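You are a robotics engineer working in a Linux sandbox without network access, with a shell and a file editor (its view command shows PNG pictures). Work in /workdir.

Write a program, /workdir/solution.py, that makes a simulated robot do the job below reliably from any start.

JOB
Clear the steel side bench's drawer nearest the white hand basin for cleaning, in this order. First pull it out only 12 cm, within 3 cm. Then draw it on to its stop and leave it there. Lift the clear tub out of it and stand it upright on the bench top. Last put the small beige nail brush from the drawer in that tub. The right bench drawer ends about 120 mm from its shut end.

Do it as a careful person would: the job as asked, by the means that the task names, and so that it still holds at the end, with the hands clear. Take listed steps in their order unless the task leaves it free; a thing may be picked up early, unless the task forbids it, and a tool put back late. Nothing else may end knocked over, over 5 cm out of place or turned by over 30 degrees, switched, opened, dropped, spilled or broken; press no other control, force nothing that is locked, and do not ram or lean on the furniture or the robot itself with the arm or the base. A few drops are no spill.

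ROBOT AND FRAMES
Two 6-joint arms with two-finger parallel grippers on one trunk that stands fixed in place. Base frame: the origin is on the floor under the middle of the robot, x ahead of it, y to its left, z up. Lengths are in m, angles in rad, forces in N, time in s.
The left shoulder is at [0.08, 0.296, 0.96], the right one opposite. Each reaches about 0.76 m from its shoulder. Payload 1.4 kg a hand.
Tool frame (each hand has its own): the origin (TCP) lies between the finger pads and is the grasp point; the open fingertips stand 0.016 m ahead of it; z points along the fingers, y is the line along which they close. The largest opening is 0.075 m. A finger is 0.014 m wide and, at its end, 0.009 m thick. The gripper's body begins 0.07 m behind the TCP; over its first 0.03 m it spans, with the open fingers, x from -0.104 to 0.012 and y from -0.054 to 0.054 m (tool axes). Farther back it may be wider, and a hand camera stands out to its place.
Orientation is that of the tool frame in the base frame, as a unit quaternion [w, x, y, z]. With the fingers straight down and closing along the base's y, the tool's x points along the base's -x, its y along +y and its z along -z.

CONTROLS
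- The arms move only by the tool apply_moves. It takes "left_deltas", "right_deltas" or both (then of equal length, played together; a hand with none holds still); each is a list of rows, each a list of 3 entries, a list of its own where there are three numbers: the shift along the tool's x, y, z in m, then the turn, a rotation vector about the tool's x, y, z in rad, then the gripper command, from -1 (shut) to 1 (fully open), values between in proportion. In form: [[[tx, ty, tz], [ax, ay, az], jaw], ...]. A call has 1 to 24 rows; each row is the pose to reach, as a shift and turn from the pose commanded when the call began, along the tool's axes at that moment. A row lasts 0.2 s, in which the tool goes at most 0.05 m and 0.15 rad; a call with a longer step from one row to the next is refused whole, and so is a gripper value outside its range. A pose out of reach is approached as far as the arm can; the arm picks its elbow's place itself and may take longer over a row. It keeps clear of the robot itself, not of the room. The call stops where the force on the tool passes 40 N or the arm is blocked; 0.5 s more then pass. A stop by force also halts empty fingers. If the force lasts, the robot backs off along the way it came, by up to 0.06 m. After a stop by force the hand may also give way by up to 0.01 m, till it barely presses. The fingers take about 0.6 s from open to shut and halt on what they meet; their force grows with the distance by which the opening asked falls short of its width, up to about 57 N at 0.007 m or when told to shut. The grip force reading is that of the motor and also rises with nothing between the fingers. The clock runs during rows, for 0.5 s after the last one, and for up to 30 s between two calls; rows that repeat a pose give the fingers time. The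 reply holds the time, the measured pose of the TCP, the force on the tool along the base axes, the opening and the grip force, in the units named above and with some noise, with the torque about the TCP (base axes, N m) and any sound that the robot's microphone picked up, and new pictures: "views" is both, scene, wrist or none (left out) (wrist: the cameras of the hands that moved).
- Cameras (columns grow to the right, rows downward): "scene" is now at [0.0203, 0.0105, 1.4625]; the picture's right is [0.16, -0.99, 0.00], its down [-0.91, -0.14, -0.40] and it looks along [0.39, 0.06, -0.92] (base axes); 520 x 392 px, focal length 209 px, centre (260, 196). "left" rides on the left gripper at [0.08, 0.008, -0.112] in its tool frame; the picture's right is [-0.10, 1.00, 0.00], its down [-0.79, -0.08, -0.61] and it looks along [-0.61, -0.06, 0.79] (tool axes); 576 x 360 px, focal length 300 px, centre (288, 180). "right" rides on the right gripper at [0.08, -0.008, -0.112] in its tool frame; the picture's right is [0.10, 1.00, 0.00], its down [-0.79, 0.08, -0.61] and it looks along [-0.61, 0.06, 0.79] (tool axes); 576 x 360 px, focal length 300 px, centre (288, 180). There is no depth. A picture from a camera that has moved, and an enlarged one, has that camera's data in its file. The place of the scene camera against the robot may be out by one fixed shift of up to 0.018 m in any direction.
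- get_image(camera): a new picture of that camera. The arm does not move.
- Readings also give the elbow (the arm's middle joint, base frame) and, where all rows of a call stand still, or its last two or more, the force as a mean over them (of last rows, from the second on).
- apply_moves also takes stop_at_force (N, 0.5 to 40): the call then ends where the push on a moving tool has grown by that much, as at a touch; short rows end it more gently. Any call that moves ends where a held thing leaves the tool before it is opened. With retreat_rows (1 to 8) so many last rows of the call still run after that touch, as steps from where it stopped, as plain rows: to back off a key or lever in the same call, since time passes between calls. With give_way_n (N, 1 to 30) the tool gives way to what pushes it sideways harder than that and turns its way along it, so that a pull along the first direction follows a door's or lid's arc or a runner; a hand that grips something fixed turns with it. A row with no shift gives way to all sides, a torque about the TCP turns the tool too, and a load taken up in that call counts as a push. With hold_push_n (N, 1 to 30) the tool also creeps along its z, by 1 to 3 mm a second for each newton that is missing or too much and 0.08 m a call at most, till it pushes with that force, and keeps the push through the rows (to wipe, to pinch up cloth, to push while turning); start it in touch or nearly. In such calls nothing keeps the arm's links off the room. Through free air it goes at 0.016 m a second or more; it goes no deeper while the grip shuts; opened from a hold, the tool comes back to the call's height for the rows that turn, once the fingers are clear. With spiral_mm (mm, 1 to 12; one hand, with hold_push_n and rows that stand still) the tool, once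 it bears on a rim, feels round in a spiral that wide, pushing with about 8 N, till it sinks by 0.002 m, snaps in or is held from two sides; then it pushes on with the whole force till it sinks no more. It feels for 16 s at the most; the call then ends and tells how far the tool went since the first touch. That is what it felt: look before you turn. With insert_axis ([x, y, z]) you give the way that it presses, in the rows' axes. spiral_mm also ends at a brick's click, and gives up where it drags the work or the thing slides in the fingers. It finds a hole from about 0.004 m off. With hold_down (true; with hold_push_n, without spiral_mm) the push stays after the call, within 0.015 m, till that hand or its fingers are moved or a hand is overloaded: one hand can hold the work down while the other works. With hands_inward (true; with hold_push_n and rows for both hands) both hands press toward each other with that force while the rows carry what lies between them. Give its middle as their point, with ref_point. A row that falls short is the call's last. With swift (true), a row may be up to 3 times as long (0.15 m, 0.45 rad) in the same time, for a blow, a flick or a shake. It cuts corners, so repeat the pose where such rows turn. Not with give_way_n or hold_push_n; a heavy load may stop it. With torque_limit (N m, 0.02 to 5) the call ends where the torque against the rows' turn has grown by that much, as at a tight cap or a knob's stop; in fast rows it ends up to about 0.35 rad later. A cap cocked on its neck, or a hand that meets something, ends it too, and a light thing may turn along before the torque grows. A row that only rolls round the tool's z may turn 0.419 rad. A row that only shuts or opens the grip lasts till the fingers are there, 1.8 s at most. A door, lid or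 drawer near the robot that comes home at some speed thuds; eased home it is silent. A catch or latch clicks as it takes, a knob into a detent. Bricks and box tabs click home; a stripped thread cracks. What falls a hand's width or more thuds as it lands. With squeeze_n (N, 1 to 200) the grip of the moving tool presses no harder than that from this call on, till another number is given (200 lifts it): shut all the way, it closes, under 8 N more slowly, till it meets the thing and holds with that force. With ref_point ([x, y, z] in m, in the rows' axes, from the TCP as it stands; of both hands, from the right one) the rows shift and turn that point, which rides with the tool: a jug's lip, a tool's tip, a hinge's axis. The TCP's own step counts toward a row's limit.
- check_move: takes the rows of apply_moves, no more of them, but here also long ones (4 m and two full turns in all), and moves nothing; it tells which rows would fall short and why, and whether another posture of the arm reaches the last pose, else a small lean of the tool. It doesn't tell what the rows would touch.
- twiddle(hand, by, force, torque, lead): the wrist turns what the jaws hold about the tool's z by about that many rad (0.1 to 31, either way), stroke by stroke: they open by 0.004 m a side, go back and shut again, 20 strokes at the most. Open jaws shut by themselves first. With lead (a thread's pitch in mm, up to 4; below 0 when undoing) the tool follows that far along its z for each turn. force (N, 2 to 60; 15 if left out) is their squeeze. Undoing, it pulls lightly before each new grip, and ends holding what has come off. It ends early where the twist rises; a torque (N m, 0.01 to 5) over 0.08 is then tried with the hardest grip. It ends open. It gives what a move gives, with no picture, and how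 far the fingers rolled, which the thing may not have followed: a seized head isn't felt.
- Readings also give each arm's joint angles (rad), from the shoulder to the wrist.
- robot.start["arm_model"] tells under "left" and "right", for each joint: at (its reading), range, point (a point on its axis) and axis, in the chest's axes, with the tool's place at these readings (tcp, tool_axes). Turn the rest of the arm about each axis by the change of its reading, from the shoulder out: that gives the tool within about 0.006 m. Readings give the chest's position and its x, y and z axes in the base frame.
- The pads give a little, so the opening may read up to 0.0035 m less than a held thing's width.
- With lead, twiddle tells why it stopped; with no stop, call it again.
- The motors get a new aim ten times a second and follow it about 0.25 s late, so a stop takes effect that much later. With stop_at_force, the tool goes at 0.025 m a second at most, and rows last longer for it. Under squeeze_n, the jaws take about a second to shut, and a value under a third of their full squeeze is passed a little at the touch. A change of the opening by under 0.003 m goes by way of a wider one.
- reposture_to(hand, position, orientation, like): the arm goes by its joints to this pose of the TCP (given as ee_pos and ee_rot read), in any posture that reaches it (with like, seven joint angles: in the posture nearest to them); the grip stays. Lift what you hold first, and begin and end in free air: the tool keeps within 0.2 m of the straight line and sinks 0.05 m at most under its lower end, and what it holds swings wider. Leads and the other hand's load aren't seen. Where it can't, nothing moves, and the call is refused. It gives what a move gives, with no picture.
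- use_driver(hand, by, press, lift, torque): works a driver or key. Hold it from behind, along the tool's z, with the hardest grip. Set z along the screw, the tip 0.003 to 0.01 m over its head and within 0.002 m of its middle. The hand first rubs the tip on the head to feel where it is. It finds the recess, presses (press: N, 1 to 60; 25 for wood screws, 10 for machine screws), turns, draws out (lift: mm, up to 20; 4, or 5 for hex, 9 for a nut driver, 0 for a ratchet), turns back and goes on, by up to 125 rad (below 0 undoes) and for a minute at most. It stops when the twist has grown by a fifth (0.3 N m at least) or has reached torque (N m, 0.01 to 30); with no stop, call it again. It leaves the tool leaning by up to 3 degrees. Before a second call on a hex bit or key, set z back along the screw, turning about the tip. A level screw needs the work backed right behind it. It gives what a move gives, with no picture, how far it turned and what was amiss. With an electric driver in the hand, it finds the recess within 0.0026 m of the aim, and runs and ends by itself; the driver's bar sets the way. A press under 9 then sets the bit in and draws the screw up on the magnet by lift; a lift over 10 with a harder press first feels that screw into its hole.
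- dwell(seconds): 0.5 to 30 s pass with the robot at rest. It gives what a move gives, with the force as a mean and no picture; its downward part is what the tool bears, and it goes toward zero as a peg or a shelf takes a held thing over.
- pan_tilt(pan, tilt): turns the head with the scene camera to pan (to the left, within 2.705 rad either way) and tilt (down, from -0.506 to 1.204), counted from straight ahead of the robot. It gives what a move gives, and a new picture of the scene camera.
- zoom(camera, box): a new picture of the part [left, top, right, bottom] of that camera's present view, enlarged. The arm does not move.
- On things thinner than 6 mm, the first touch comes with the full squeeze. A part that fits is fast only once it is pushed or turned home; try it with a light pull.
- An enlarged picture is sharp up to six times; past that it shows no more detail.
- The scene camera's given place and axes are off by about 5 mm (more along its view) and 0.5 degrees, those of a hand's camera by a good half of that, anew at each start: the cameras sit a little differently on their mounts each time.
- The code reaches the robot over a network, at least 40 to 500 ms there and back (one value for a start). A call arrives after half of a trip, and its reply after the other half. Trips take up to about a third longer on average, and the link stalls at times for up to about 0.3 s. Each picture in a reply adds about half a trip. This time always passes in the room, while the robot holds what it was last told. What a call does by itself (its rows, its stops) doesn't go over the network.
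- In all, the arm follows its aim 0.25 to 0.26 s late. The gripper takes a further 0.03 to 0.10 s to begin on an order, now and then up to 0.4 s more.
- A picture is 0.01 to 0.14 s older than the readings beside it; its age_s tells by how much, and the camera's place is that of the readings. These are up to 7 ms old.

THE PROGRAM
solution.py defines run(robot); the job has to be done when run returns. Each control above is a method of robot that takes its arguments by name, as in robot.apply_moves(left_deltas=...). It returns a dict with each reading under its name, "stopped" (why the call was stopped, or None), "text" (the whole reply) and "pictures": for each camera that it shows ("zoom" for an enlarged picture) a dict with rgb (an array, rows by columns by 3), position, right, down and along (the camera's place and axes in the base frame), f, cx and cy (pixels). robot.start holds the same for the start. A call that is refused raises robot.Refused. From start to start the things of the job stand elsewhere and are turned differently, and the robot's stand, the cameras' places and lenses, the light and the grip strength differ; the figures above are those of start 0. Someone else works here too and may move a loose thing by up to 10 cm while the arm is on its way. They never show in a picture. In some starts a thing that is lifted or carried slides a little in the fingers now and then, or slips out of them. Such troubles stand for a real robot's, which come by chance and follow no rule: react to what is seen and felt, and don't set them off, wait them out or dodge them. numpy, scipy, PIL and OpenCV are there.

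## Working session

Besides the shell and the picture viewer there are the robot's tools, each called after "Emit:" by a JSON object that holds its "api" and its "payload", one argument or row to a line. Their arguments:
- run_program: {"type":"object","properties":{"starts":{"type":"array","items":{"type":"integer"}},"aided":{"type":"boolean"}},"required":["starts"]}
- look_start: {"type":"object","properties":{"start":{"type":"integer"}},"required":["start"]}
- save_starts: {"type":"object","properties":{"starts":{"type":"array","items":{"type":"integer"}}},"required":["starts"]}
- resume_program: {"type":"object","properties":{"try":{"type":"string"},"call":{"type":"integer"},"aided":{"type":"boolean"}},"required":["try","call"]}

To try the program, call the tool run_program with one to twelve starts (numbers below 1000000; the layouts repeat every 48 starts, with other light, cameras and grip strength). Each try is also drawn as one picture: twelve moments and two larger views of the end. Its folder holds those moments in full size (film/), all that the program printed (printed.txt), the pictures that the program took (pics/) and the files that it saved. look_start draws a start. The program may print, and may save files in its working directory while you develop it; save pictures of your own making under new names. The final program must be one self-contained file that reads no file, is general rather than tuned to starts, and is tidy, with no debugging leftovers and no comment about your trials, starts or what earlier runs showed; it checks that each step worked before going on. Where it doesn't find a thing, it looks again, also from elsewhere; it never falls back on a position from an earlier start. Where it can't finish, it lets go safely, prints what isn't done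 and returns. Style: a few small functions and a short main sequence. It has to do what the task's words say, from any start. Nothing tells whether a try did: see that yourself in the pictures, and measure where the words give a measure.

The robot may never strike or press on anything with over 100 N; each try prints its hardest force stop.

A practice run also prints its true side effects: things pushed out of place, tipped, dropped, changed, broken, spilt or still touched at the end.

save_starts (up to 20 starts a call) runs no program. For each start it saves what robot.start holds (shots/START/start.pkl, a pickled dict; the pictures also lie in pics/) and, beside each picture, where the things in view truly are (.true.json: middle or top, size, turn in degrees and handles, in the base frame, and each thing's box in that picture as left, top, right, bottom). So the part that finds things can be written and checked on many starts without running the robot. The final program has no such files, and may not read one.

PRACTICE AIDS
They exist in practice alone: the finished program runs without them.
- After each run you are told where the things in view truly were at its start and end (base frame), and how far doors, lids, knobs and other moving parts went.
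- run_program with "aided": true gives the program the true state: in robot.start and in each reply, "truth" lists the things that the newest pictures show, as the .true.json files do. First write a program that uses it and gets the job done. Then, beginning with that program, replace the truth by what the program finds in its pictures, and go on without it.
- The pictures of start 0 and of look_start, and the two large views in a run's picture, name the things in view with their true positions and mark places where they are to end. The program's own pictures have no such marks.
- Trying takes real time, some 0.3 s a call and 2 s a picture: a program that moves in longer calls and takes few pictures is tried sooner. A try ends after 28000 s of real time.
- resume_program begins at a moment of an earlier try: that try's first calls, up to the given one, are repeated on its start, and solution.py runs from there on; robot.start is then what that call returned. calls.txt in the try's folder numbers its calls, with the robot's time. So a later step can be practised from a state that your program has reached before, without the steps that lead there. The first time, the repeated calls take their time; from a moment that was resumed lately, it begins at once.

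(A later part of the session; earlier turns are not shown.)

```bash
cd /workdir; wc -l src/*.py; cat src/a_base.py src/b_chain.py
```

```text
  339 src/a_base.py
   55 src/b_chain.py
   96 src/c_find.py
  277 src/d_arm.py
  180 src/e_plan.py
  191 src/f_steps.py
 1138 total
"""Open the side bench's right drawer in two pulls, stand its tub on the bench, put its nail brush in the tub.

Places are given in the bench's frame: u along its front to the right, v into it, z up from the floor,
with the origin under the handle of the shut drawer. Every picture is first matched to the bench's
edges, which corrects the camera's pose and, for a hand's camera, the pose that the arm reports.
"""
from collections import namedtuple
from contextlib import suppress

import cv2
import numpy as np
from scipy.spatial.transform import Rotation

U, V, UP = np.eye(3)
RANDOM = np.random.default_rng(0)

TOP, APRON, EDGE, FACE, END = 0.860, 0.820, 0.012, 0.035, 0.239
HANDLE, FLOOR, WALL, PANEL = 0.747, 0.682, 0.785, 0.816
FIRST_PULL, TRAVEL = 0.12, 0.36
TUB = np.array([0.088, 0.081])
TUB_HEIGHT, TUB_CORNER, FLANGE, DRAFT = 0.100, 0.035, 0.014, 0.010
BRUSH = np.array([0.0475, 0.018])
BRUSH_HEIGHT = 0.034


class Failed(Exception):
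    """A step that could not be completed."""


def require(condition, complaint):
    if not condition:
        raise Failed(complaint)


# ---------------------------------------------------------------- geometry

def norm(x):
    return np.linalg.norm(x, axis=-1)


def unit(x):
    return x / np.maximum(norm(x), 1e-9)[..., None]


def dot(a, b):
    return (a * b).sum(-1)


def turn(vector):
    vector = np.asarray(vector, float)
    return Rotation.from_rotvec(vector.reshape(-1, 3)).as_matrix().reshape(vector.shape + (3,))


def turn_of(matrix):
    return Rotation.from_matrix(matrix.reshape(-1, 3, 3)).as_rotvec().reshape(matrix.shape[:-1])


def about(axis, angle):
    return turn(np.multiply.outer(angle, axis))


def apply(matrix, vector):
    return (matrix @ np.asarray(vector)[..., None])[..., 0]


def stack(*columns):
    return np.stack(np.broadcast_arrays(*columns), -1)


def grid(*axes):
    return np.stack(np.meshgrid(*axes, indexing="ij"), -1).reshape(-1, len(axes))


def wrap(angle, period=2 * np.pi):
    return (angle + period / 2) % period - period / 2


class Pose:
    """A place and axes, or a batch of them."""

    def __init__(self, place=(0, 0, 0), axes=np.eye(3)):
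        self.place, self.axes = np.asarray(place, float), axes

    def __matmul__(self, other):
        return Pose(self.place + apply(self.axes, other.place), self.axes @ other.axes)

    def __add__(self, shift):
        return Pose(self.place + shift, self.axes)

    def __getitem__(self, index):
        return Pose(self.place[index], self.axes[index])

    def inverse(self):
        axes = self.axes.swapaxes(-1, -2)
        return Pose(-apply(axes, self.place), axes)

    def back(self, distance):
        return self + -distance * self.axes[..., 2]

    def points(self, local):
        return self.place[..., None, :] + local @ self.axes.swapaxes(-1, -2)

    def offset(self, other):
        """The shift and the turn that lead to the other pose."""
        return other.place - self.place, turn_of(other.axes @ self.axes.swapaxes(-1, -2))

    def moved(self, shift, twist):
        return Pose(self.place + shift, turn(twist) @ self.axes)

    def line(self, other, parts):
        """Poses at these fractions of the straight way to the other pose."""
        shift, twist = np.broadcast_arrays(*self.offset(other))
        return self.moved(np.multiply.outer(parts, shift), np.multiply.outer(parts, twist))


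def outline(half, corner, count):
    """Points and outward normals round a rectangle with rounded corners."""
    quarter = [(half[0], y, 0.0) for y in np.linspace(0, half[1] - corner, count)[:-1]]
    for angle in np.linspace(0, np.pi / 2, count):
        quarter.append((*(half - corner + corner * np.array([np.cos(angle), np.sin(angle)])), angle))
    quarter += [(x, half[1], np.pi / 2) for x in np.linspace(half[0] - corner, 0, count)[1:]]
    x, y, angle = np.array(quarter).T
    flips = grid([1, -1], [1, -1], [0])[:, None]
    return (stack(x, y, 0) * flips).reshape(-1, 3), (stack(np.cos(angle), np.sin(angle), 0) * flips).reshape(-1, 3)


# ---------------------------------------------------------------- pictures and the bench's edges

class View:
    """A picture with its camera's place and axes."""

    def __init__(self, picture, frame=Pose()):
        self.rgb = np.ascontiguousarray(picture["rgb"])
        self.focal, self.centre = picture["f"], np.array([picture["cx"], picture["cy"]]) - 0.5
        axes = Rotation.from_matrix(stack(picture["right"], picture["down"], picture["along"])).as_matrix()
        self.place, self.axes = (np.array(picture["position"]) - frame.place) @ frame.axes, frame.axes.T @ axes
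        self.seen = np.ones(self.rgb.shape[:2], np.uint8)

    def pixel(self, points):
        local = (points - self.place) @ self.axes
        return self.centre + self.focal * local[..., :2] / np.maximum(local[..., 2:], 1e-3)

    def ray(self, pixels):
        flat = (pixels - self.centre) / self.focal
        return unit(stack(flat[..., 0], flat[..., 1], 1.0) @ self.axes.T)

    def hide(self, centres, radii):
        """Marks what lies behind these balls as unseen."""
        depths = (centres - self.place) @ self.axes[:, 2]
        for pixel, radius, depth in zip(self.pixel(centres), radii, depths):
            if depth > 0.03:
                cv2.circle(self.seen, pixel.astype(int).tolist(), int(self.focal * radius / depth), 0, -1)

    def segments(self, shortest):
        """The rays through both ends of each straight edge, and the edges' lengths in pixels."""
        grey = cv2.createCLAHE(3.0, (4, 4)).apply(cv2.cvtColor(self.rgb, cv2.COLOR_RGB2GRAY))
        found = cv2.createLineSegmentDetector().detect(grey)[0]
        ends = np.zeros((0, 2, 2)) if found is None else found.reshape(-1, 2, 2).astype(float)
        lengths = norm(ends[:, 0] - ends[:, 1])
        column, row = np.clip(ends.mean(1), 0, np.array(grey.shape[::-1]) - 1).astype(int).T
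        keep = (lengths > shortest) & (self.seen[row, column] > 0)
        return self.ray(ends[keep]), lengths[keep]

    def plan(self, low, high, z, cell):
        """The picture redrawn on the level plane at z: cell centres, colours, and which cells were seen."""
        u, v = np.meshgrid(np.arange(low[0], high[0], cell), np.arange(low[1], high[1], cell))
        points = stack(u, v, z)
        pixels = self.pixel(points).astype(np.float32)
        blur = 0.4 * cell * self.focal / norm(points.mean((0, 1)) - self.place)
        colours = cv2.remap(cv2.GaussianBlur(self.rgb, (0, 0), max(blur, 0.4)), pixels, None, cv2.INTER_LINEAR)
        return points, colours.astype(np.float32), cv2.remap(self.seen, pixels, None, cv2.INTER_NEAREST) > 0


def solids(out):
    """The bench and its drawer as boxes: the top, the case, then the drawer's front, floor and two sides."""
    face = FACE - out
    return np.array([[(-2, EDGE, APRON), (END, 0.63, TOP)], [(-2, FACE, 0.653), (-0.2, 0.63, TOP)],
                     [(-0.2, face, 0.663), (0.2, face + 0.011, PANEL)], [(-0.186, face, 0.674), (0.186, 0.63, FLOOR)],
                     [(-0.186, face, 0.674), (-0.178, 0.63, WALL)], [(0.178, face, 0.674), (0.186, 0.63, WALL)]])


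def in_sight(eye, points, out):
    """Which points the bench and its drawer do not hide from a place."""
    sight, clear = points - eye + 1e-9, np.ones(points.shape[:-1], bool)
    for low, high in solids(out):
        first, second = (low + 0.002 - eye) / sight, (high - 0.002 - eye) / sight
        enters, leaves = np.minimum(first, second).max(-1), np.maximum(first, second).min(-1)
        clear &= (enters > leaves) | (enters > 1 - 0.004 / norm(sight)) | (leaves < 0)
    return clear


def front_edges(eye, out):
    """The edges of the drawer's front and handle."""
    face, bar = FACE - out, np.array([0, -out, HANDLE])
    edges = [[(-0.2, face, 0.663), (0.2, face, 0.663)]] + [[(u, face, 0.663), (u, face, PANEL)] for u in (-0.199, 0.199)]
    edges += [[(-0.2, v, PANEL), (0.2, v, PANEL)] for v in (face, face + 0.011) if out > 0.05]
    return edges + [[bar + side - 0.055 * U, bar + side + 0.055 * U]
                    for side in np.outer([-0.005, 0.005], unit(np.cross(U, bar - eye)))]


def visible_edges(eye, out):
    """The parts of the bench's and the drawer's straight edges that show from a place."""
    edges = [[(-0.9, v, z), (END, v, z)] for v, z in ((EDGE, TOP), (EDGE, APRON), (0.033, 0.653))]
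    edges += [[(u, v, 0.25), (u, v, z)] for u, v, z in ((END, EDGE, APRON), (0.2, 0.014, APRON), (0.2, 0.054, 0.64))]
    edges += [[(-0.6, FACE, 0.663), (-0.2, FACE, 0.663)], [(-0.205, FACE, 0.663), (-0.205, FACE, PANEL)],
              [(-0.9, 0.041, TOP), (0.208, 0.041, TOP)], [(0.208, 0.041, TOP), (0.208, 0.62, TOP)], [(END, EDGE, TOP), (END, 0.62, TOP)]]
    if out > 0.05:
        back = FACE + 0.016 - out
        edges += [[(side * u, back, z), (side * u, 0.1, z)] for u, z in ((0.183, WALL), (0.178, FLOOR), (0.184, 0.674)) for side in (-1, 1)]
        edges += [[(-0.178, back, z), (0.178, back, z)] for z in (FLOOR, WALL)]
        edges += [[(u, back, FLOOR), (u, back, WALL)] for u in (-0.178, 0.178)]
    lines = np.linspace(*np.array(edges + front_edges(eye, out)).swapaxes(0, 1), 40, axis=1)
    return np.array([line[shows][[0, -1]] for line, shows in zip(lines, in_sight(eye, lines, out)) if shows.sum() > 5])


def agreement(rays, edges, places, angle, metres):
    """How well each segment lies on each edge, seen from each camera place: (places, edges, segments), 0 to 1."""
    first, last = (unit(edges[:, end] - places[:, None]).astype(np.float32) for end in (0, 1))
    rays = rays.astype(np.float32)
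    normals, middles = unit(np.cross(first, last)), rays.mean(1).T
    within = (np.cross(normals, first) @ middles > 0) & (np.cross(last, normals) @ middles > 0)
    off = np.maximum(np.abs(normals @ rays[:, 0].T), np.abs(normals @ rays[:, 1].T))
    slack = angle + metres / norm(np.cross(edges[:, 0] - places.mean(0), unit(edges[:, 1] - edges[:, 0])))
    return within * np.maximum(0, 1 - (off / slack[:, None].astype(np.float32)) ** 2)


def support(rays, lengths, edges, places, angle, metres):
    """How much of the edges the picture shows from each camera place."""
    square = np.abs(unit(np.cross(rays[:, 0], rays[:, 1]))).min(1) < 0.04
    parts = np.array_split(places, 1 + len(places) // 500)
    covered = np.concatenate([agreement(rays[square], edges, part, angle, metres) @ lengths[square] for part in parts])
    return np.sqrt(covered).sum(1)


def squareness(rays, lengths, turns):
    """How much of the segments runs along the frame's axes after each of these turns of the camera."""
    off = np.abs(unit(np.cross(rays[:, 0], rays[:, 1])) @ turn(-turns))
    off = np.minimum(np.minimum(off[..., 0], off[..., 1]), off[..., 2])
    return np.maximum(0, 1 - (off / 0.025) ** 2) @ lengths


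def lever(axes, pivots, point):
    """The shift of a point and the turn that come of small turns about these axes and of a shift."""
    return np.block([[np.cross(axes, point - pivots).T, np.eye(3)], [axes.T, np.zeros((3, 3))]])


class Match:
    """One picture's segments against the edges; the camera's error acts on its pose through a lever matrix."""

    def __init__(self, view, edges, effect):
        self.view, self.edges, self.shift, self.twist = view, edges, effect[:3], effect[3:]
        self.rays, self.lengths = view.segments(25)

    def solve(self, prior, spread):
        """The best error near a prior one: its support in the picture, the error and its covariance."""
        if len(self.rays) < 6:
            return 0.0, prior, spread
        steps = grid(*[np.linspace(-3, 3, 15)] * 3)
        steps = steps[norm(steps) < 3.3]
        tried = prior + steps @ self._span(self.twist, spread)
        error = tried[squareness(self.rays, self.lengths, tried @ self.twist.T).argmax()]
        for _ in range(4):
            error, left = self._refine(error, prior, spread, [self._directions])
        tried = error + steps @ self._span(self.shift, left)
        error = tried[(self._support(error, tried, 0.0035) - 1.5 * dot(steps, steps)).argmax()]
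        for _ in range(5):
            error, left = self._refine(error, prior, spread, [self._directions, self._offsets])
        return self._support(error, error[None], 0.0015)[0], error, left

    @staticmethod
    def _span(effect, spread):
        return np.linalg.solve(np.linalg.cholesky(effect @ spread @ effect.T), effect @ spread)

    def _turned(self, error):
        return self.rays @ turn(self.twist @ error).T

    def _support(self, error, tried, metres):
        places = self.view.place + tried @ self.shift.T
        return support(self._turned(error), self.lengths, self.edges, places, 2 / self.view.focal, metres)

    def _refine(self, error, prior, spread, terms):
        off, slope, weight = (np.concatenate(part) for part in zip(*(term(error) for term in terms)))
        left = np.linalg.inv(np.linalg.inv(spread) + slope.T @ (slope * weight[:, None]))
        return error - left @ (slope.T @ (weight * off) + np.linalg.solve(spread, error - prior)), left

    def _directions(self, error):
        rays = self._turned(error)
        normals = unit(np.cross(rays[:, 0], rays[:, 1]))
        along = np.eye(3)[np.abs(normals).argmin(1)]
        off = dot(normals, along)
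        return off, np.cross(normals, along) @ self.twist, (self.lengths / 0.8 / (1 + (off / 0.008) ** 2)) ** 2

    def _offsets(self, error):
        rays, place = self._turned(error), self.view.place + self.shift @ error
        fit = agreement(rays, self.edges, place[None], 3 / self.view.focal, 0.0025)[0]
        edge, segment = np.nonzero((fit > 0) & (fit == fit.max(0)))
        direction, middle = unit(self.edges[edge, 1] - self.edges[edge, 0]), unit(rays[segment].mean(1))
        normals = np.cross(self.edges[edge, 0] - place, direction)
        sight = middle * (norm(normals) / norm(np.cross(middle, direction)))[:, None]
        normals, share = unit(normals), fit[edge, segment] * self.lengths[segment]
        weight = share / (60 + np.bincount(edge, share, len(self.edges))[edge]) / 0.0015 ** 2
        return dot(normals, sight), normals @ self.shift + np.cross(sight, normals) @ self.twist, weight


class Correction:
    """Running estimate of a camera's error: small turns about given axes, then a shift."""

    def __init__(self, degrees, metres, drift):
        self.first = np.diag(np.square(np.r_[np.radians(degrees), [metres] * 3]))
        self.drift = drift ** 2 * self.first
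        self.error, self.spread = np.zeros(len(self.first)), self.first

    def register(self, view, axes, pivots, out):
        """Moves the view's camera to where the edges fit, and returns how much of them the picture shows."""
        match = Match(view, visible_edges(view.place, out), lever(axes, pivots, view.place))
        held, afresh = match.solve(self.error, self.spread + self.drift), match.solve(0 * self.error, self.first)
        shown, error, spread = afresh if afresh[0] > 1.15 * held[0] + 5 else held
        if shown > 25:
            self.error, self.spread = error, spread
        view.place, view.axes = view.place + match.shift @ self.error, turn(match.twist @ self.error) @ view.axes
        return shown


def bench_in(view):
    """How well the picture shows the bench with its drawer shut, and the bench's frame in the view's frame."""
    rays, lengths = view.segments(15)
    if len(rays) < 6:
        return 0.0, Pose()
    yaws = np.radians(np.arange(0, 90, 0.5))
    yaw = yaws[squareness(rays, lengths, stack(0, 0, yaws)).argmax()]
    best = 0.0, Pose()
    for axes in about(UP, -yaw + np.arange(4) * np.pi / 2):
        places = grid(np.arange(-1.1, 0.4, 0.008), np.arange(-0.9, -0.25, 0.008), [view.place[2]])
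        places = places[unit(HANDLE * UP - places) @ (view.axes[:, 2] @ axes) > 0.7]
        if len(places):
            score = support(rays @ axes, lengths, visible_edges(places.mean(0), 0.0), places, 0.012, 0.0)
            if score.max() > best[0]:
                best = score.max(), Pose(view.place - axes @ places[score.argmax()], axes)
    return best


# ---------------------------------------------------------------- kinematics

class Chain:
    """One arm's six joints, in the bench's frame: a turret, three pitch joints, the wrist's yaw and its roll."""

    def __init__(self, model, chest):
        self.live = [i for i, axis in enumerate(model["axis"]) if any(axis)]
        self.at, self.limits = np.array(model["at"])[self.live], np.array(model["range"])[self.live]
        self.axes = apply(chest.axes, unit(np.array(model["axis"])[self.live]))
        self.pivots = chest.points(np.array(model["point"])[self.live])
        self.tool = chest @ Pose(model["tcp"], Rotation.from_matrix(np.array(model["tool_axes"]).T).as_matrix())
        side, ahead, fingers = self.axes[1], np.cross(self.axes[1], UP), self.tool.axes[:, 2]
        wrist = self.pivots[5] + self.axes[5] * dot(self.pivots[4] - self.pivots[5], self.axes[5])
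        self.wrist = (wrist - self.tool.place) @ self.tool.axes
        self.shoulder = np.array([dot(self.pivots[1] - self.pivots[0], ahead), self.pivots[1, 2]])
        self.links = norm(np.cross(np.diff([*self.pivots[1:4], wrist], axis=0), side))
        self.signs = np.sign([self.axes[0, 2], 1, 1, 1, np.cross(self.axes[4], fingers) @ side, self.axes[5] @ fingers])
        self.zero = self._angles(self.tool.place, self.tool.axes)[0]

    def forward(self, joints):
        """The tool's pose, and each joint's axis and pivot."""
        link, axes, pivots = Pose(), [], []
        for i, (axis, pivot) in enumerate(zip(self.axes, self.pivots)):
            axes.append(link.axes @ axis)
            pivots.append(link.place + link.axes @ pivot)
            step = about(axis, joints[..., i] - self.at[i])
            link = link @ Pose(pivot - step @ pivot, step)
        return link @ self.tool, np.stack(np.broadcast_arrays(*axes)), np.stack(np.broadcast_arrays(*pivots))

    def inverse(self, pose):
        """The joint angles for a pose, the reach to spare in metres, and points along the arm."""
        angles, spare, bones = self._angles(pose.place, pose.axes)
        middle = self.limits.mean(1)
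        return middle + wrap(self.at + self.signs * (angles - self.zero) - middle), spare, bones

    def _angles(self, place, axes):
        upper, fore, hand = self.links
        wrist = place + axes @ self.wrist
        ahead = unit((wrist - self.pivots[0]) * [1, 1, 0])
        side, fingers = np.cross(UP, ahead), axes[..., 2]
        yaw = np.arcsin(np.clip(dot(fingers, side), -1, 1))
        link = unit(fingers - np.sin(yaw)[..., None] * side)
        level = np.cos(yaw)[..., None] * side - np.sin(yaw)[..., None] * link
        shoulder = self.pivots[0] * [1, 1, 0] + self.shoulder[0] * ahead + self.shoulder[1] * UP
        chord = wrist - hand * link - shoulder
        span = norm(chord)
        bend = np.arccos(np.clip((span ** 2 - upper ** 2 - fore ** 2) / (2 * upper * fore), -1, 1))
        lift = np.arctan2(dot(chord, ahead), chord[..., 2]) - np.arctan2(fore * np.sin(bend), upper + fore * np.cos(bend))
        pitch = np.arctan2(dot(link, ahead), link[..., 2]) - lift - bend
        roll = np.arctan2(dot(axes[..., 0], level), dot(axes[..., 1], level))
        elbow = shoulder + upper * (np.sin(lift)[..., None] * ahead + np.cos(lift)[..., None] * UP)
        bones = np.stack([wrist, *(elbow + part * (shoulder + chord - elbow) for part in (1, 0.75, 0.5, 0.25, 0))], -2)
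        return stack(np.arctan2(ahead[..., 1], ahead[..., 0]), lift, bend, pitch, yaw, roll), upper + fore - span, bones
```

```bash
cd /workdir; cat src/c_find.py src/d_arm.py
```

```text
# ---------------------------------------------------------------- finding the things

def fit_outline(points, image, seen, contour, normals, contrast):
    """Slides and turns a contour over a plan: how well its seen part lies on edges, and its pose there."""
    cell, seen = points[0, 1, 0] - points[0, 0, 0], cv2.erode(seen.astype(np.float32), np.ones((5, 5)))
    slopes = np.dstack(np.gradient(cv2.GaussianBlur(image, (0, 0), 1.0))[::-1])
    layers = np.dstack([slopes * (seen / (contrast + norm(slopes)))[..., None], seen])
    reach = int(norm(contour).max() / cell) + 2
    best = -1.0, Pose()
    for axes in about(UP, np.radians(np.arange(0, 180, 3))):
        kernel = np.zeros((2 * reach + 1, 2 * reach + 1, 3), np.float32)
        column, row, _ = (np.rint(contour @ axes.T / cell).astype(int) + reach).T
        np.add.at(kernel, (row, column), (UP - normals @ axes.T) / len(contour))
        along_u, along_v, share = (cv2.filter2D(layers[..., i], -1, kernel[..., i], borderType=cv2.BORDER_CONSTANT) for i in range(3))
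        score = (along_u + along_v) / np.sqrt(np.maximum(share, 0.4))
        if score.max() > best[0]:
            best = score.max(), Pose(points.reshape(-1, 3)[score.argmax()], axes)
    return best


def level_plan(view, floor, height):
    """The plan of the open drawer or of the bench top's right part, at a height above its floor."""
    low, high = ((-0.185, -0.315), (0.185, 0.12)) if floor < WALL else ((-0.3, -0.05), (0.3, 0.45))
    points, colours, seen = view.plan(low, high, floor + height, 0.002)
    return points, colours, seen & in_sight(view.place, points, TRAVEL)


def tub_in(view, floor):
    """The upright tub on this floor, by its pale flange: the score and the pose of its foot."""
    height = TUB_HEIGHT - 0.004
    points, colours, seen = level_plan(view, floor, height)
    outer, normals = outline(TUB, TUB_CORNER, 14)
    score, rim = fit_outline(points, np.log(colours.mean(2) + 10), seen, np.r_[outer, outer - FLANGE * normals],
                             np.r_[normals, -normals], 0.02)
    return score, rim + -height * UP


def woodiness(colours, seen):
    """How near each cell's colour is to pale wood, 0 to 1, allowing for the camera's colour cast."""
    balanced = (colours + 5) / np.median(colours[seen] + 5, 0) if seen.any() else colours + 5
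    red, green, blue = np.moveaxis(balanced / balanced.sum(2, keepdims=True), 2, 0)
    return np.clip((red - blue - 0.05) / 0.08, 0, 1) * (green > blue) * (red - green > 0.12 * (red - blue))


def brush_in(view, floor):
    """The brush on this floor, by its wooden back: the score and the pose of its foot."""
    height = BRUSH_HEIGHT - 0.004
    points, colours, seen = level_plan(view, floor, height)
    wood = cv2.GaussianBlur(woodiness(colours, seen).astype(np.float32), (0, 0), 1.0)
    score, back = fit_outline(points, wood, seen, *outline(BRUSH, 0.012, 8), 0.08)
    return score, back + -height * UP


def drawer_in(view):
    """How well the picture shows the front of the drawer standing out, and how far it does."""
    rays, lengths = view.segments(25)
    outs = np.arange(0.052, TRAVEL + 0.02, 0.002)
    fronts = np.array(front_edges(view.place, TRAVEL))
    shown = support(rays, lengths, fronts, view.place - np.outer(TRAVEL - outs, V), 2.5 / view.focal, 0.0)
    return shown.max(), outs[shown.argmax()]


class Clutter:
    """What stands on the bench top: everything there that is not plain steel."""

    CELL, LOW, HIGH, HEIGHT = 0.004, (-0.62, -0.1), (0.36, 0.62), 0.10

    def __init__(self, view):
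        points, colours, seen = view.plan(self.LOW, self.HIGH, TOP, self.CELL)
        smooth = cv2.GaussianBlur(np.log(colours + 10), (0, 0), 1.0)
        rough = np.hypot(*np.gradient(smooth, axis=(0, 1))).max(2) > 0.018
        sheet = (points[..., 1] > 0.056) & (points[..., 0] < 0.19)
        plain = cv2.morphologyEx((sheet & seen & ~rough).astype(np.uint8), cv2.MORPH_OPEN, self._disc(0.02))
        labels = cv2.connectedComponents(plain)[1]
        main = np.bincount(labels[(points[..., 0] > -0.2) & (points[..., 1] < 0.25)], minlength=2)[1:].argmax() + 1
        covered = cv2.morphologyEx((sheet & (labels != main)).astype(np.uint8), cv2.MORPH_OPEN, self._disc(0.008))
        scales = (view.place[2] - TOP) / (view.place[2] - TOP - np.linspace(0, self.HEIGHT, 12))
        tall = cv2.dilate(covered, self._disc(0.03)) & self._scaled(covered, view.place, scales[-1])
        behind = np.max([self._scaled(tall, view.place, 1 / scale) for scale in scales], 0)
        self.taken = tall | (covered & (1 - cv2.dilate(behind, self._disc(0.008))))
        self.room = self.CELL * (cv2.distanceTransform(1 - self.taken, cv2.DIST_L2, 5)
                                 - cv2.distanceTransform(self.taken, cv2.DIST_L2, 5))

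    def _disc(self, radius):
        return cv2.getStructuringElement(cv2.MORPH_ELLIPSE, (2 * round(radius / self.CELL) + 1,) * 2)

    def _scaled(self, mask, eye, scale):
        column, row = (1 - scale) * (eye[:2] - self.LOW) / self.CELL
        return cv2.warpAffine(mask, np.array([[scale, 0, column], [0, scale, row]]), mask.shape[::-1],
                              flags=cv2.INTER_NEAREST | cv2.WARP_INVERSE_MAP)

    def gap(self, points):
        cells = np.clip((points[..., :2] - self.LOW) / self.CELL, 0, np.array(self.room.shape[::-1]) - 1).astype(int)
        return np.maximum(self.room[cells[..., 1], cells[..., 0]], points[..., 2] - TOP - self.HEIGHT - 0.01)


# ---------------------------------------------------------------- what must not touch

def hand_balls(opening):
    """Balls that fill a hand, as rows of centre and radius in the tool's frame."""
    finger = [(0, 0.011, 0.006), (-0.002, -0.003, 0.007), (-0.002, -0.02, 0.009), (-0.018, -0.010, 0.007),
              (-0.036, -0.024, 0.009), (-0.004, -0.04, 0.011), (-0.03, -0.045, 0.012), (-0.058, -0.038, 0.011),
              (-0.083, -0.053, 0.012), (-0.002, -0.066, 0.013), (-0.045, -0.068, 0.013), (-0.088, -0.07, 0.013)]
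    balls = [(x, side * (opening / 2 + radius), z, radius) for x, z, radius in finger for side in (-1, 1)]
    balls += [(x, y, -0.075, 0.014) for x in (-0.09, -0.002) for y in (-0.028, 0, 0.028)]
    balls += [(-0.044, 0, -0.1, 0.034), (-0.044, 0, -0.135, 0.034), (0.04, 0, -0.1, 0.014), (0.085, 0, -0.12, 0.026)]
    return np.array(balls)


def box_gap(points, low, high):
    beyond = [np.maximum(low[i] - points[..., i], points[..., i] - high[i]) for i in range(3)]
    outside = np.sqrt(sum(np.maximum(part, 0) ** 2 for part in beyond))
    return outside + np.minimum(np.maximum(np.maximum(beyond[0], beyond[1]), beyond[2]), 0)


def beyond_flange(local):
    """How far points in the tub's frame lie outside its outline, seen from above."""
    corner = np.abs(local[..., :2]) - TUB + TUB_CORNER
    return norm(np.maximum(corner, 0)) + np.minimum(corner.max(-1), 0) - TUB_CORNER


def tub_gap(points, tub):
    local = tub.inverse().points(points)
    outside, above = beyond_flange(local), local[..., 2] - TUB_HEIGHT
    wall = np.hypot(outside + FLANGE - DRAFT * np.minimum(above, 0) / TUB_HEIGHT, np.maximum(above, 0))
    return np.minimum(wall, np.hypot(np.maximum(np.abs(outside + FLANGE / 2) - FLANGE / 2, 0), above))


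class Room:
    """What is known of the surroundings: the drawer's travel, the things on the bench top, the tub's pose."""

    def __init__(self, bench):
        self.bench, self.out, self.clutter, self.tub = bench, 0.0, None, None

    def gap(self, points, out=None, tub=None):
        """The distance from each point to the nearest obstacle, with the drawer or the tub elsewhere if given."""
        face, tub = FACE - (self.out if out is None else out), tub or self.tub
        top, _, front, floor, *sides = solids(FACE - face)
        boxes = [top + [0 * UP, 0.12 * UP * (self.clutter is None)], front, floor - 0.016 * UP, *sides,
                 ((-2, FACE, 0), (END, 1, TOP - 0.02)), ((-0.47, -0.006, 0.74), (-0.34, 1, 0.76)), ((END + 0.2, -2, 0), (2, 2, 2))]
        gaps = [box_gap(points, *box) for box in boxes]
        gaps.append(box_gap(self.bench.points(points), (-0.3, -0.4, 0), (0.16, 0.4, 0.89)))
        if out is None:
            gaps.append(box_gap(points, (-0.065, face - 0.043, HANDLE - 0.006), (0.065, face, HANDLE + 0.006)))
        if self.clutter:
            gaps.append(self.clutter.gap(points))
        if tub:
            gaps.append(tub_gap(points, tub) + 0.006)
        return np.min(gaps, 0)


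def shortfall(value, wish):
    """A cost: none where the value meets the wish, 5 where it is zero, and steeply more below."""
    return 5 * np.maximum(0, 1 - value / wish) ** 3


def search(cost, ranges, count=2000):
    """The least cost for parameters within these ranges, and those parameters."""
    low, high = np.array(ranges, float).T
    tried = RANDOM.uniform(low, high, (count, len(low)))
    for spread in (0.15, 0.1, 0.06, 0.035, 0.02, 0.01):
        best = tried[np.argsort(cost(*tried.T))[:25]]
        near = np.repeat(best, count // 100, 0)
        tried = np.r_[best, np.clip(near + RANDOM.normal(size=near.shape) * spread * (high - low), low, high)]
    costs = cost(*tried.T)
    return costs.min(), tried[costs.argmin()]


# ---------------------------------------------------------------- the robot

class Arm:
    """One arm, moved by true poses in the bench's frame."""

    REST = np.array([-0.5, -0.5, 2.1, 0.5, np.pi / 2, 0])
    RADII = np.array([0.05, 0.05, 0.04, 0.04, 0.04, 0.05])

    def __init__(self, robot, side, room):
        self.robot, self.side, self.room, self.base = robot, side, room, room.bench.inverse()
        self.chain = Chain(robot.start["arm_model"][side], self.base @ Pose(robot.start["chest position"]))
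        self.correction = Correction([0.7, 1.0, 1.0, 3.5, 2, 4], 0.008, 0.2)
        self._read(robot.start)
        self.aim, self.opening, self.opened = self.reading, 0.075, 0.075
        self.trail, self.sag, self.load = None, 0.0, np.zeros((0, 4))

    @property
    def pose(self):
        return self.reading.moved(*self._error(self.reading))

    def bearing(self, point):
        offset = point - self.chain.pivots[0]
        return np.arctan2(offset[..., 1], offset[..., 0])

    def distance(self, point):
        return norm((point - self.chain.pivots[0])[..., :2])

    @property
    def busy(self):
        """Whether the fingers are shut or the hand is down among things."""
        return self.opening == 0 or self.pose.place[2] < TOP + 0.12

    def balls(self, pose, balls):
        """The centres and radii of these balls on the tool and of those that fill the arm."""
        centres = np.concatenate([pose.points(balls[:, :3]), self.chain.inverse(pose)[2]], -2)
        return centres, np.r_[balls[:, 3], self.RADII]

    def cost(self, pose, balls, wish=0.02, **changes):
        """How far each pose falls short of being well within reach and clear of the room."""
        joints, spare, _ = self.chain.inverse(pose + -self.correction.error[6:])
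        joints = joints - self.correction.error[:6]
        play = np.minimum(joints - self.chain.limits[:, 0], self.chain.limits[:, 1] - joints).min(-1)
        centres, radii = self.balls(pose, balls)
        clearance = (self.room.gap(centres.astype(np.float32), **changes) - radii).min(-1)
        return shortfall(clearance, wish) + shortfall(spare, 0.025) + shortfall(play, 0.2)

    def look(self):
        """A picture from the hand, matched to the bench; this also corrects the arm's pose."""
        view = View(self.robot.get_image(camera=self.side)["pictures"][self.side], self.room.bench)
        balls = np.r_[hand_balls(self.width)[:-2], self.load]
        view.hide(self.reading.points(balls[:, :3]), 1.3 * balls[:, 3])
        self.correction.register(view, *self.chain.forward(self.joints)[1:], self.room.out)
        return view

    def move(self, target, step=0.012, within=None):
        """Goes straight to a pose and, if a tolerance is given, makes up for the joints' trailing."""
        for _ in range(4):
            self._glide(self.aim.moved(*self.reading.offset(self._reading_at(target))), step)
            if within is None or norm(self.pose.place - target.place) < within:
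                return
            lag = self.aim.place - self.reading.place - self.sag * UP
            require(norm(lag) < 0.03 + 0.6 * self.sag, "the hand met something on its way")

    def settle(self, target):
        """Goes softly to a pose without making up for anything, so that what the hand bears comes to rest."""
        self._glide(self._reading_at(target), 0.01)

    def travel(self, target):
        """Goes to a pose by the joints, on a bow that keeps clear of the room and, with a load, near the straight way."""
        first, last = self.chain.inverse(self.aim)[0], self.chain.inverse(self._reading_at(target))[0]
        balls, start = np.r_[hand_balls(max(self.width, self.opening)), self.load], self.pose

        def path(bow, count):
            parts = np.linspace(0, 1, count + 1)[1:].reshape((-1,) + (1,) * bow.ndim)
            return first + parts * (last - first) + np.sin(np.pi * parts) * bow

        def cost(*bow):
            poses = self.chain.forward(path(stack(*bow), 14) + self.correction.error[:6])[0] + self.correction.error[6:]
            aside = norm(np.cross(poses.place - start.place, unit(target.place - start.place))).max(0)
            return self.cost(poses[:-1], balls, 0.05).sum(0) + norm(stack(*bow)) + 8 * len(self.load) * aside

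        bow = search(cost, [(-0.7, 0.7)] * 6, 400)[1]
        fine = self.chain.forward(path(bow, 100))[0]
        shifts, twists = fine[:-1].offset(fine[1:])
        count = 2 + int(100 * max(norm(shifts).max() / 0.035, norm(twists).max() / 0.11))
        self._play(self.chain.forward(path(bow, count))[0])

    def rest(self):
        if norm(self.joints - self.REST) > 0.3:
            self.travel(self.chain.forward(self.REST)[0])

    def take(self, least, most, what):
        """Shuts the fingers on something of about this width."""
        self.opened = self.opening
        self._grip(0.0)
        require(least < self.width < most, f"the fingers missed {what}")

    def lift(self, sag=0.0):
        """Takes up what the fingers hold, allowing for the arm's sag, and keeps the way from here."""
        self.trail, self.sag = [], sag
        self._glide(self.aim + (sag + 0.014) * UP, 0.012)

    def release(self, opening):
        """Eases off, then opens the fingers."""
        self.trail, self.sag, self.load = None, 0.0, self.load[:0]
        self._glide(self.reading, 0.012)
        self._grip(opening)

    def let_go(self):
        """Takes back what it still carries, the way it came, and withdraws from whatever it is at."""
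        trail, self.trail = self.trail, None
        for part in reversed(trail if trail and self.width > 0.008 else []):
            self._glide(part[-1], 0.012)
            self._play(part[::-1])
        self.release(self.opening or self.opened)
        self.move(hover(self.pose))

    def _grip(self, opening):
        self.opening = opening
        self._play(self.aim.line(self.aim, np.zeros(5)))

    def _glide(self, aim, step):
        shift, twist = self.aim.offset(aim)
        count = 1 + int(1.5 * max(norm(shift) / step, norm(twist) / (4 * step)))
        self._play(self.aim.line(aim, (1 - np.cos(np.linspace(0, np.pi, count + 1)[1:])) / 2))

    def _error(self, reading):
        _, axes, pivots = self.chain.forward(self.chain.inverse(reading)[0])
        return np.split(lever(axes, pivots, reading.place) @ self.correction.error, 2)

    def _reading_at(self, target):
        reading = target
        for _ in range(3):
            reading = target.moved(*np.negative(self._error(reading)))
        return reading

    def _read(self, reply):
        axes = Rotation.from_quat(np.roll(reply[self.side + "_ee_rot"], -1)).as_matrix()
        self.reading = self.base @ Pose(reply[self.side + "_ee_pos"], axes)
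        self.joints = np.array(reply[self.side + "_joint angles"])[self.chain.live]
        self.width = reply[self.side + "_width"]

    def _play(self, poses):
        jaw = float(np.clip(self.opening / 0.0375 - 1, -1, 1))
        for first in range(0, len(poses.place), 24):
            part = poses[first:first + 24]
            steps = self.aim.inverse() @ part
            rows = [[shift, twist, jaw] for shift, twist in zip(steps.place.tolist(), turn_of(steps.axes).tolist())]
            reply = self.robot.apply_moves(**{self.side + "_deltas": rows})
            self._read(reply)
            self.aim = self.reading if reply["stopped"] else part[-1]
            require(not reply["stopped"], f"the {self.side} arm was stopped ({reply['stopped']})")
            if self.trail is not None:
                self.trail.append(part)


class Head:
    """The scene camera, turned to the drawer and left there."""

    def __init__(self, robot):
        self.robot, self.picture = robot, robot.start["pictures"]["scene"]
        self.correction = Correction([0.6] * 3, 0.012, 0.03)

    def find_bench(self):
        """The bench's frame in the base frame."""
        for pan in (None, 0.0, 0.5, -0.5, 1.0, -1.0):
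            if pan is not None:
                self._turn(pan, 0.8)
            shown, bench = bench_in(View(self.picture))
            if shown > 40:
                x, y, z = bench.place + HANDLE * UP - self.picture["position"]
                self._turn(np.arctan2(y, x), min(np.arctan2(-z, np.hypot(x, y)), 1.2))
                picture = self._enlarged(bench, HANDLE * UP, 0.36)
                shown, bench = bench_in(View(picture))
                view = View(picture, bench)
                if shown > 80 and self._register(view, 0.0) > 60:
                    bench = bench @ Pose(-self.correction.error[3:] * [1, 1, 0])
                    self.correction.error[3:5] = 0
                    return bench
        raise Failed("the bench and its drawer were not found")

    def look(self, room, arms, point, radius):
        """An enlarged picture round a point, matched to the bench, with the arms marked as hiding what lies behind."""
        view = View(self._enlarged(room.bench, point, radius), room.bench)
        self._register(view, room.out)
        for arm in arms:
            centres, radii = arm.balls(arm.pose, np.r_[hand_balls(arm.width), arm.load])
            view.hide(centres, radii + 0.008)
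        return view

    def _turn(self, pan, tilt):
        self.picture = self.robot.pan_tilt(pan=float(pan), tilt=float(tilt))["pictures"]["scene"]

    def _register(self, view, out):
        return self.correction.register(view, np.eye(3), np.tile(view.place, (3, 1)), out)

    def _enlarged(self, bench, point, radius):
        wide = View(self.picture, bench)
        size = np.array(wide.rgb.shape[1::-1])
        half = size / 2 * min(1, 2 * wide.focal * radius / norm(point - wide.place) / size[0])
        centre = np.clip(wide.pixel(point), half, size - half)
        box = np.r_[centre - half, centre + half].astype(int).tolist()
        return self.robot.zoom(camera="scene", box=box)["pictures"]["zoom"]
```

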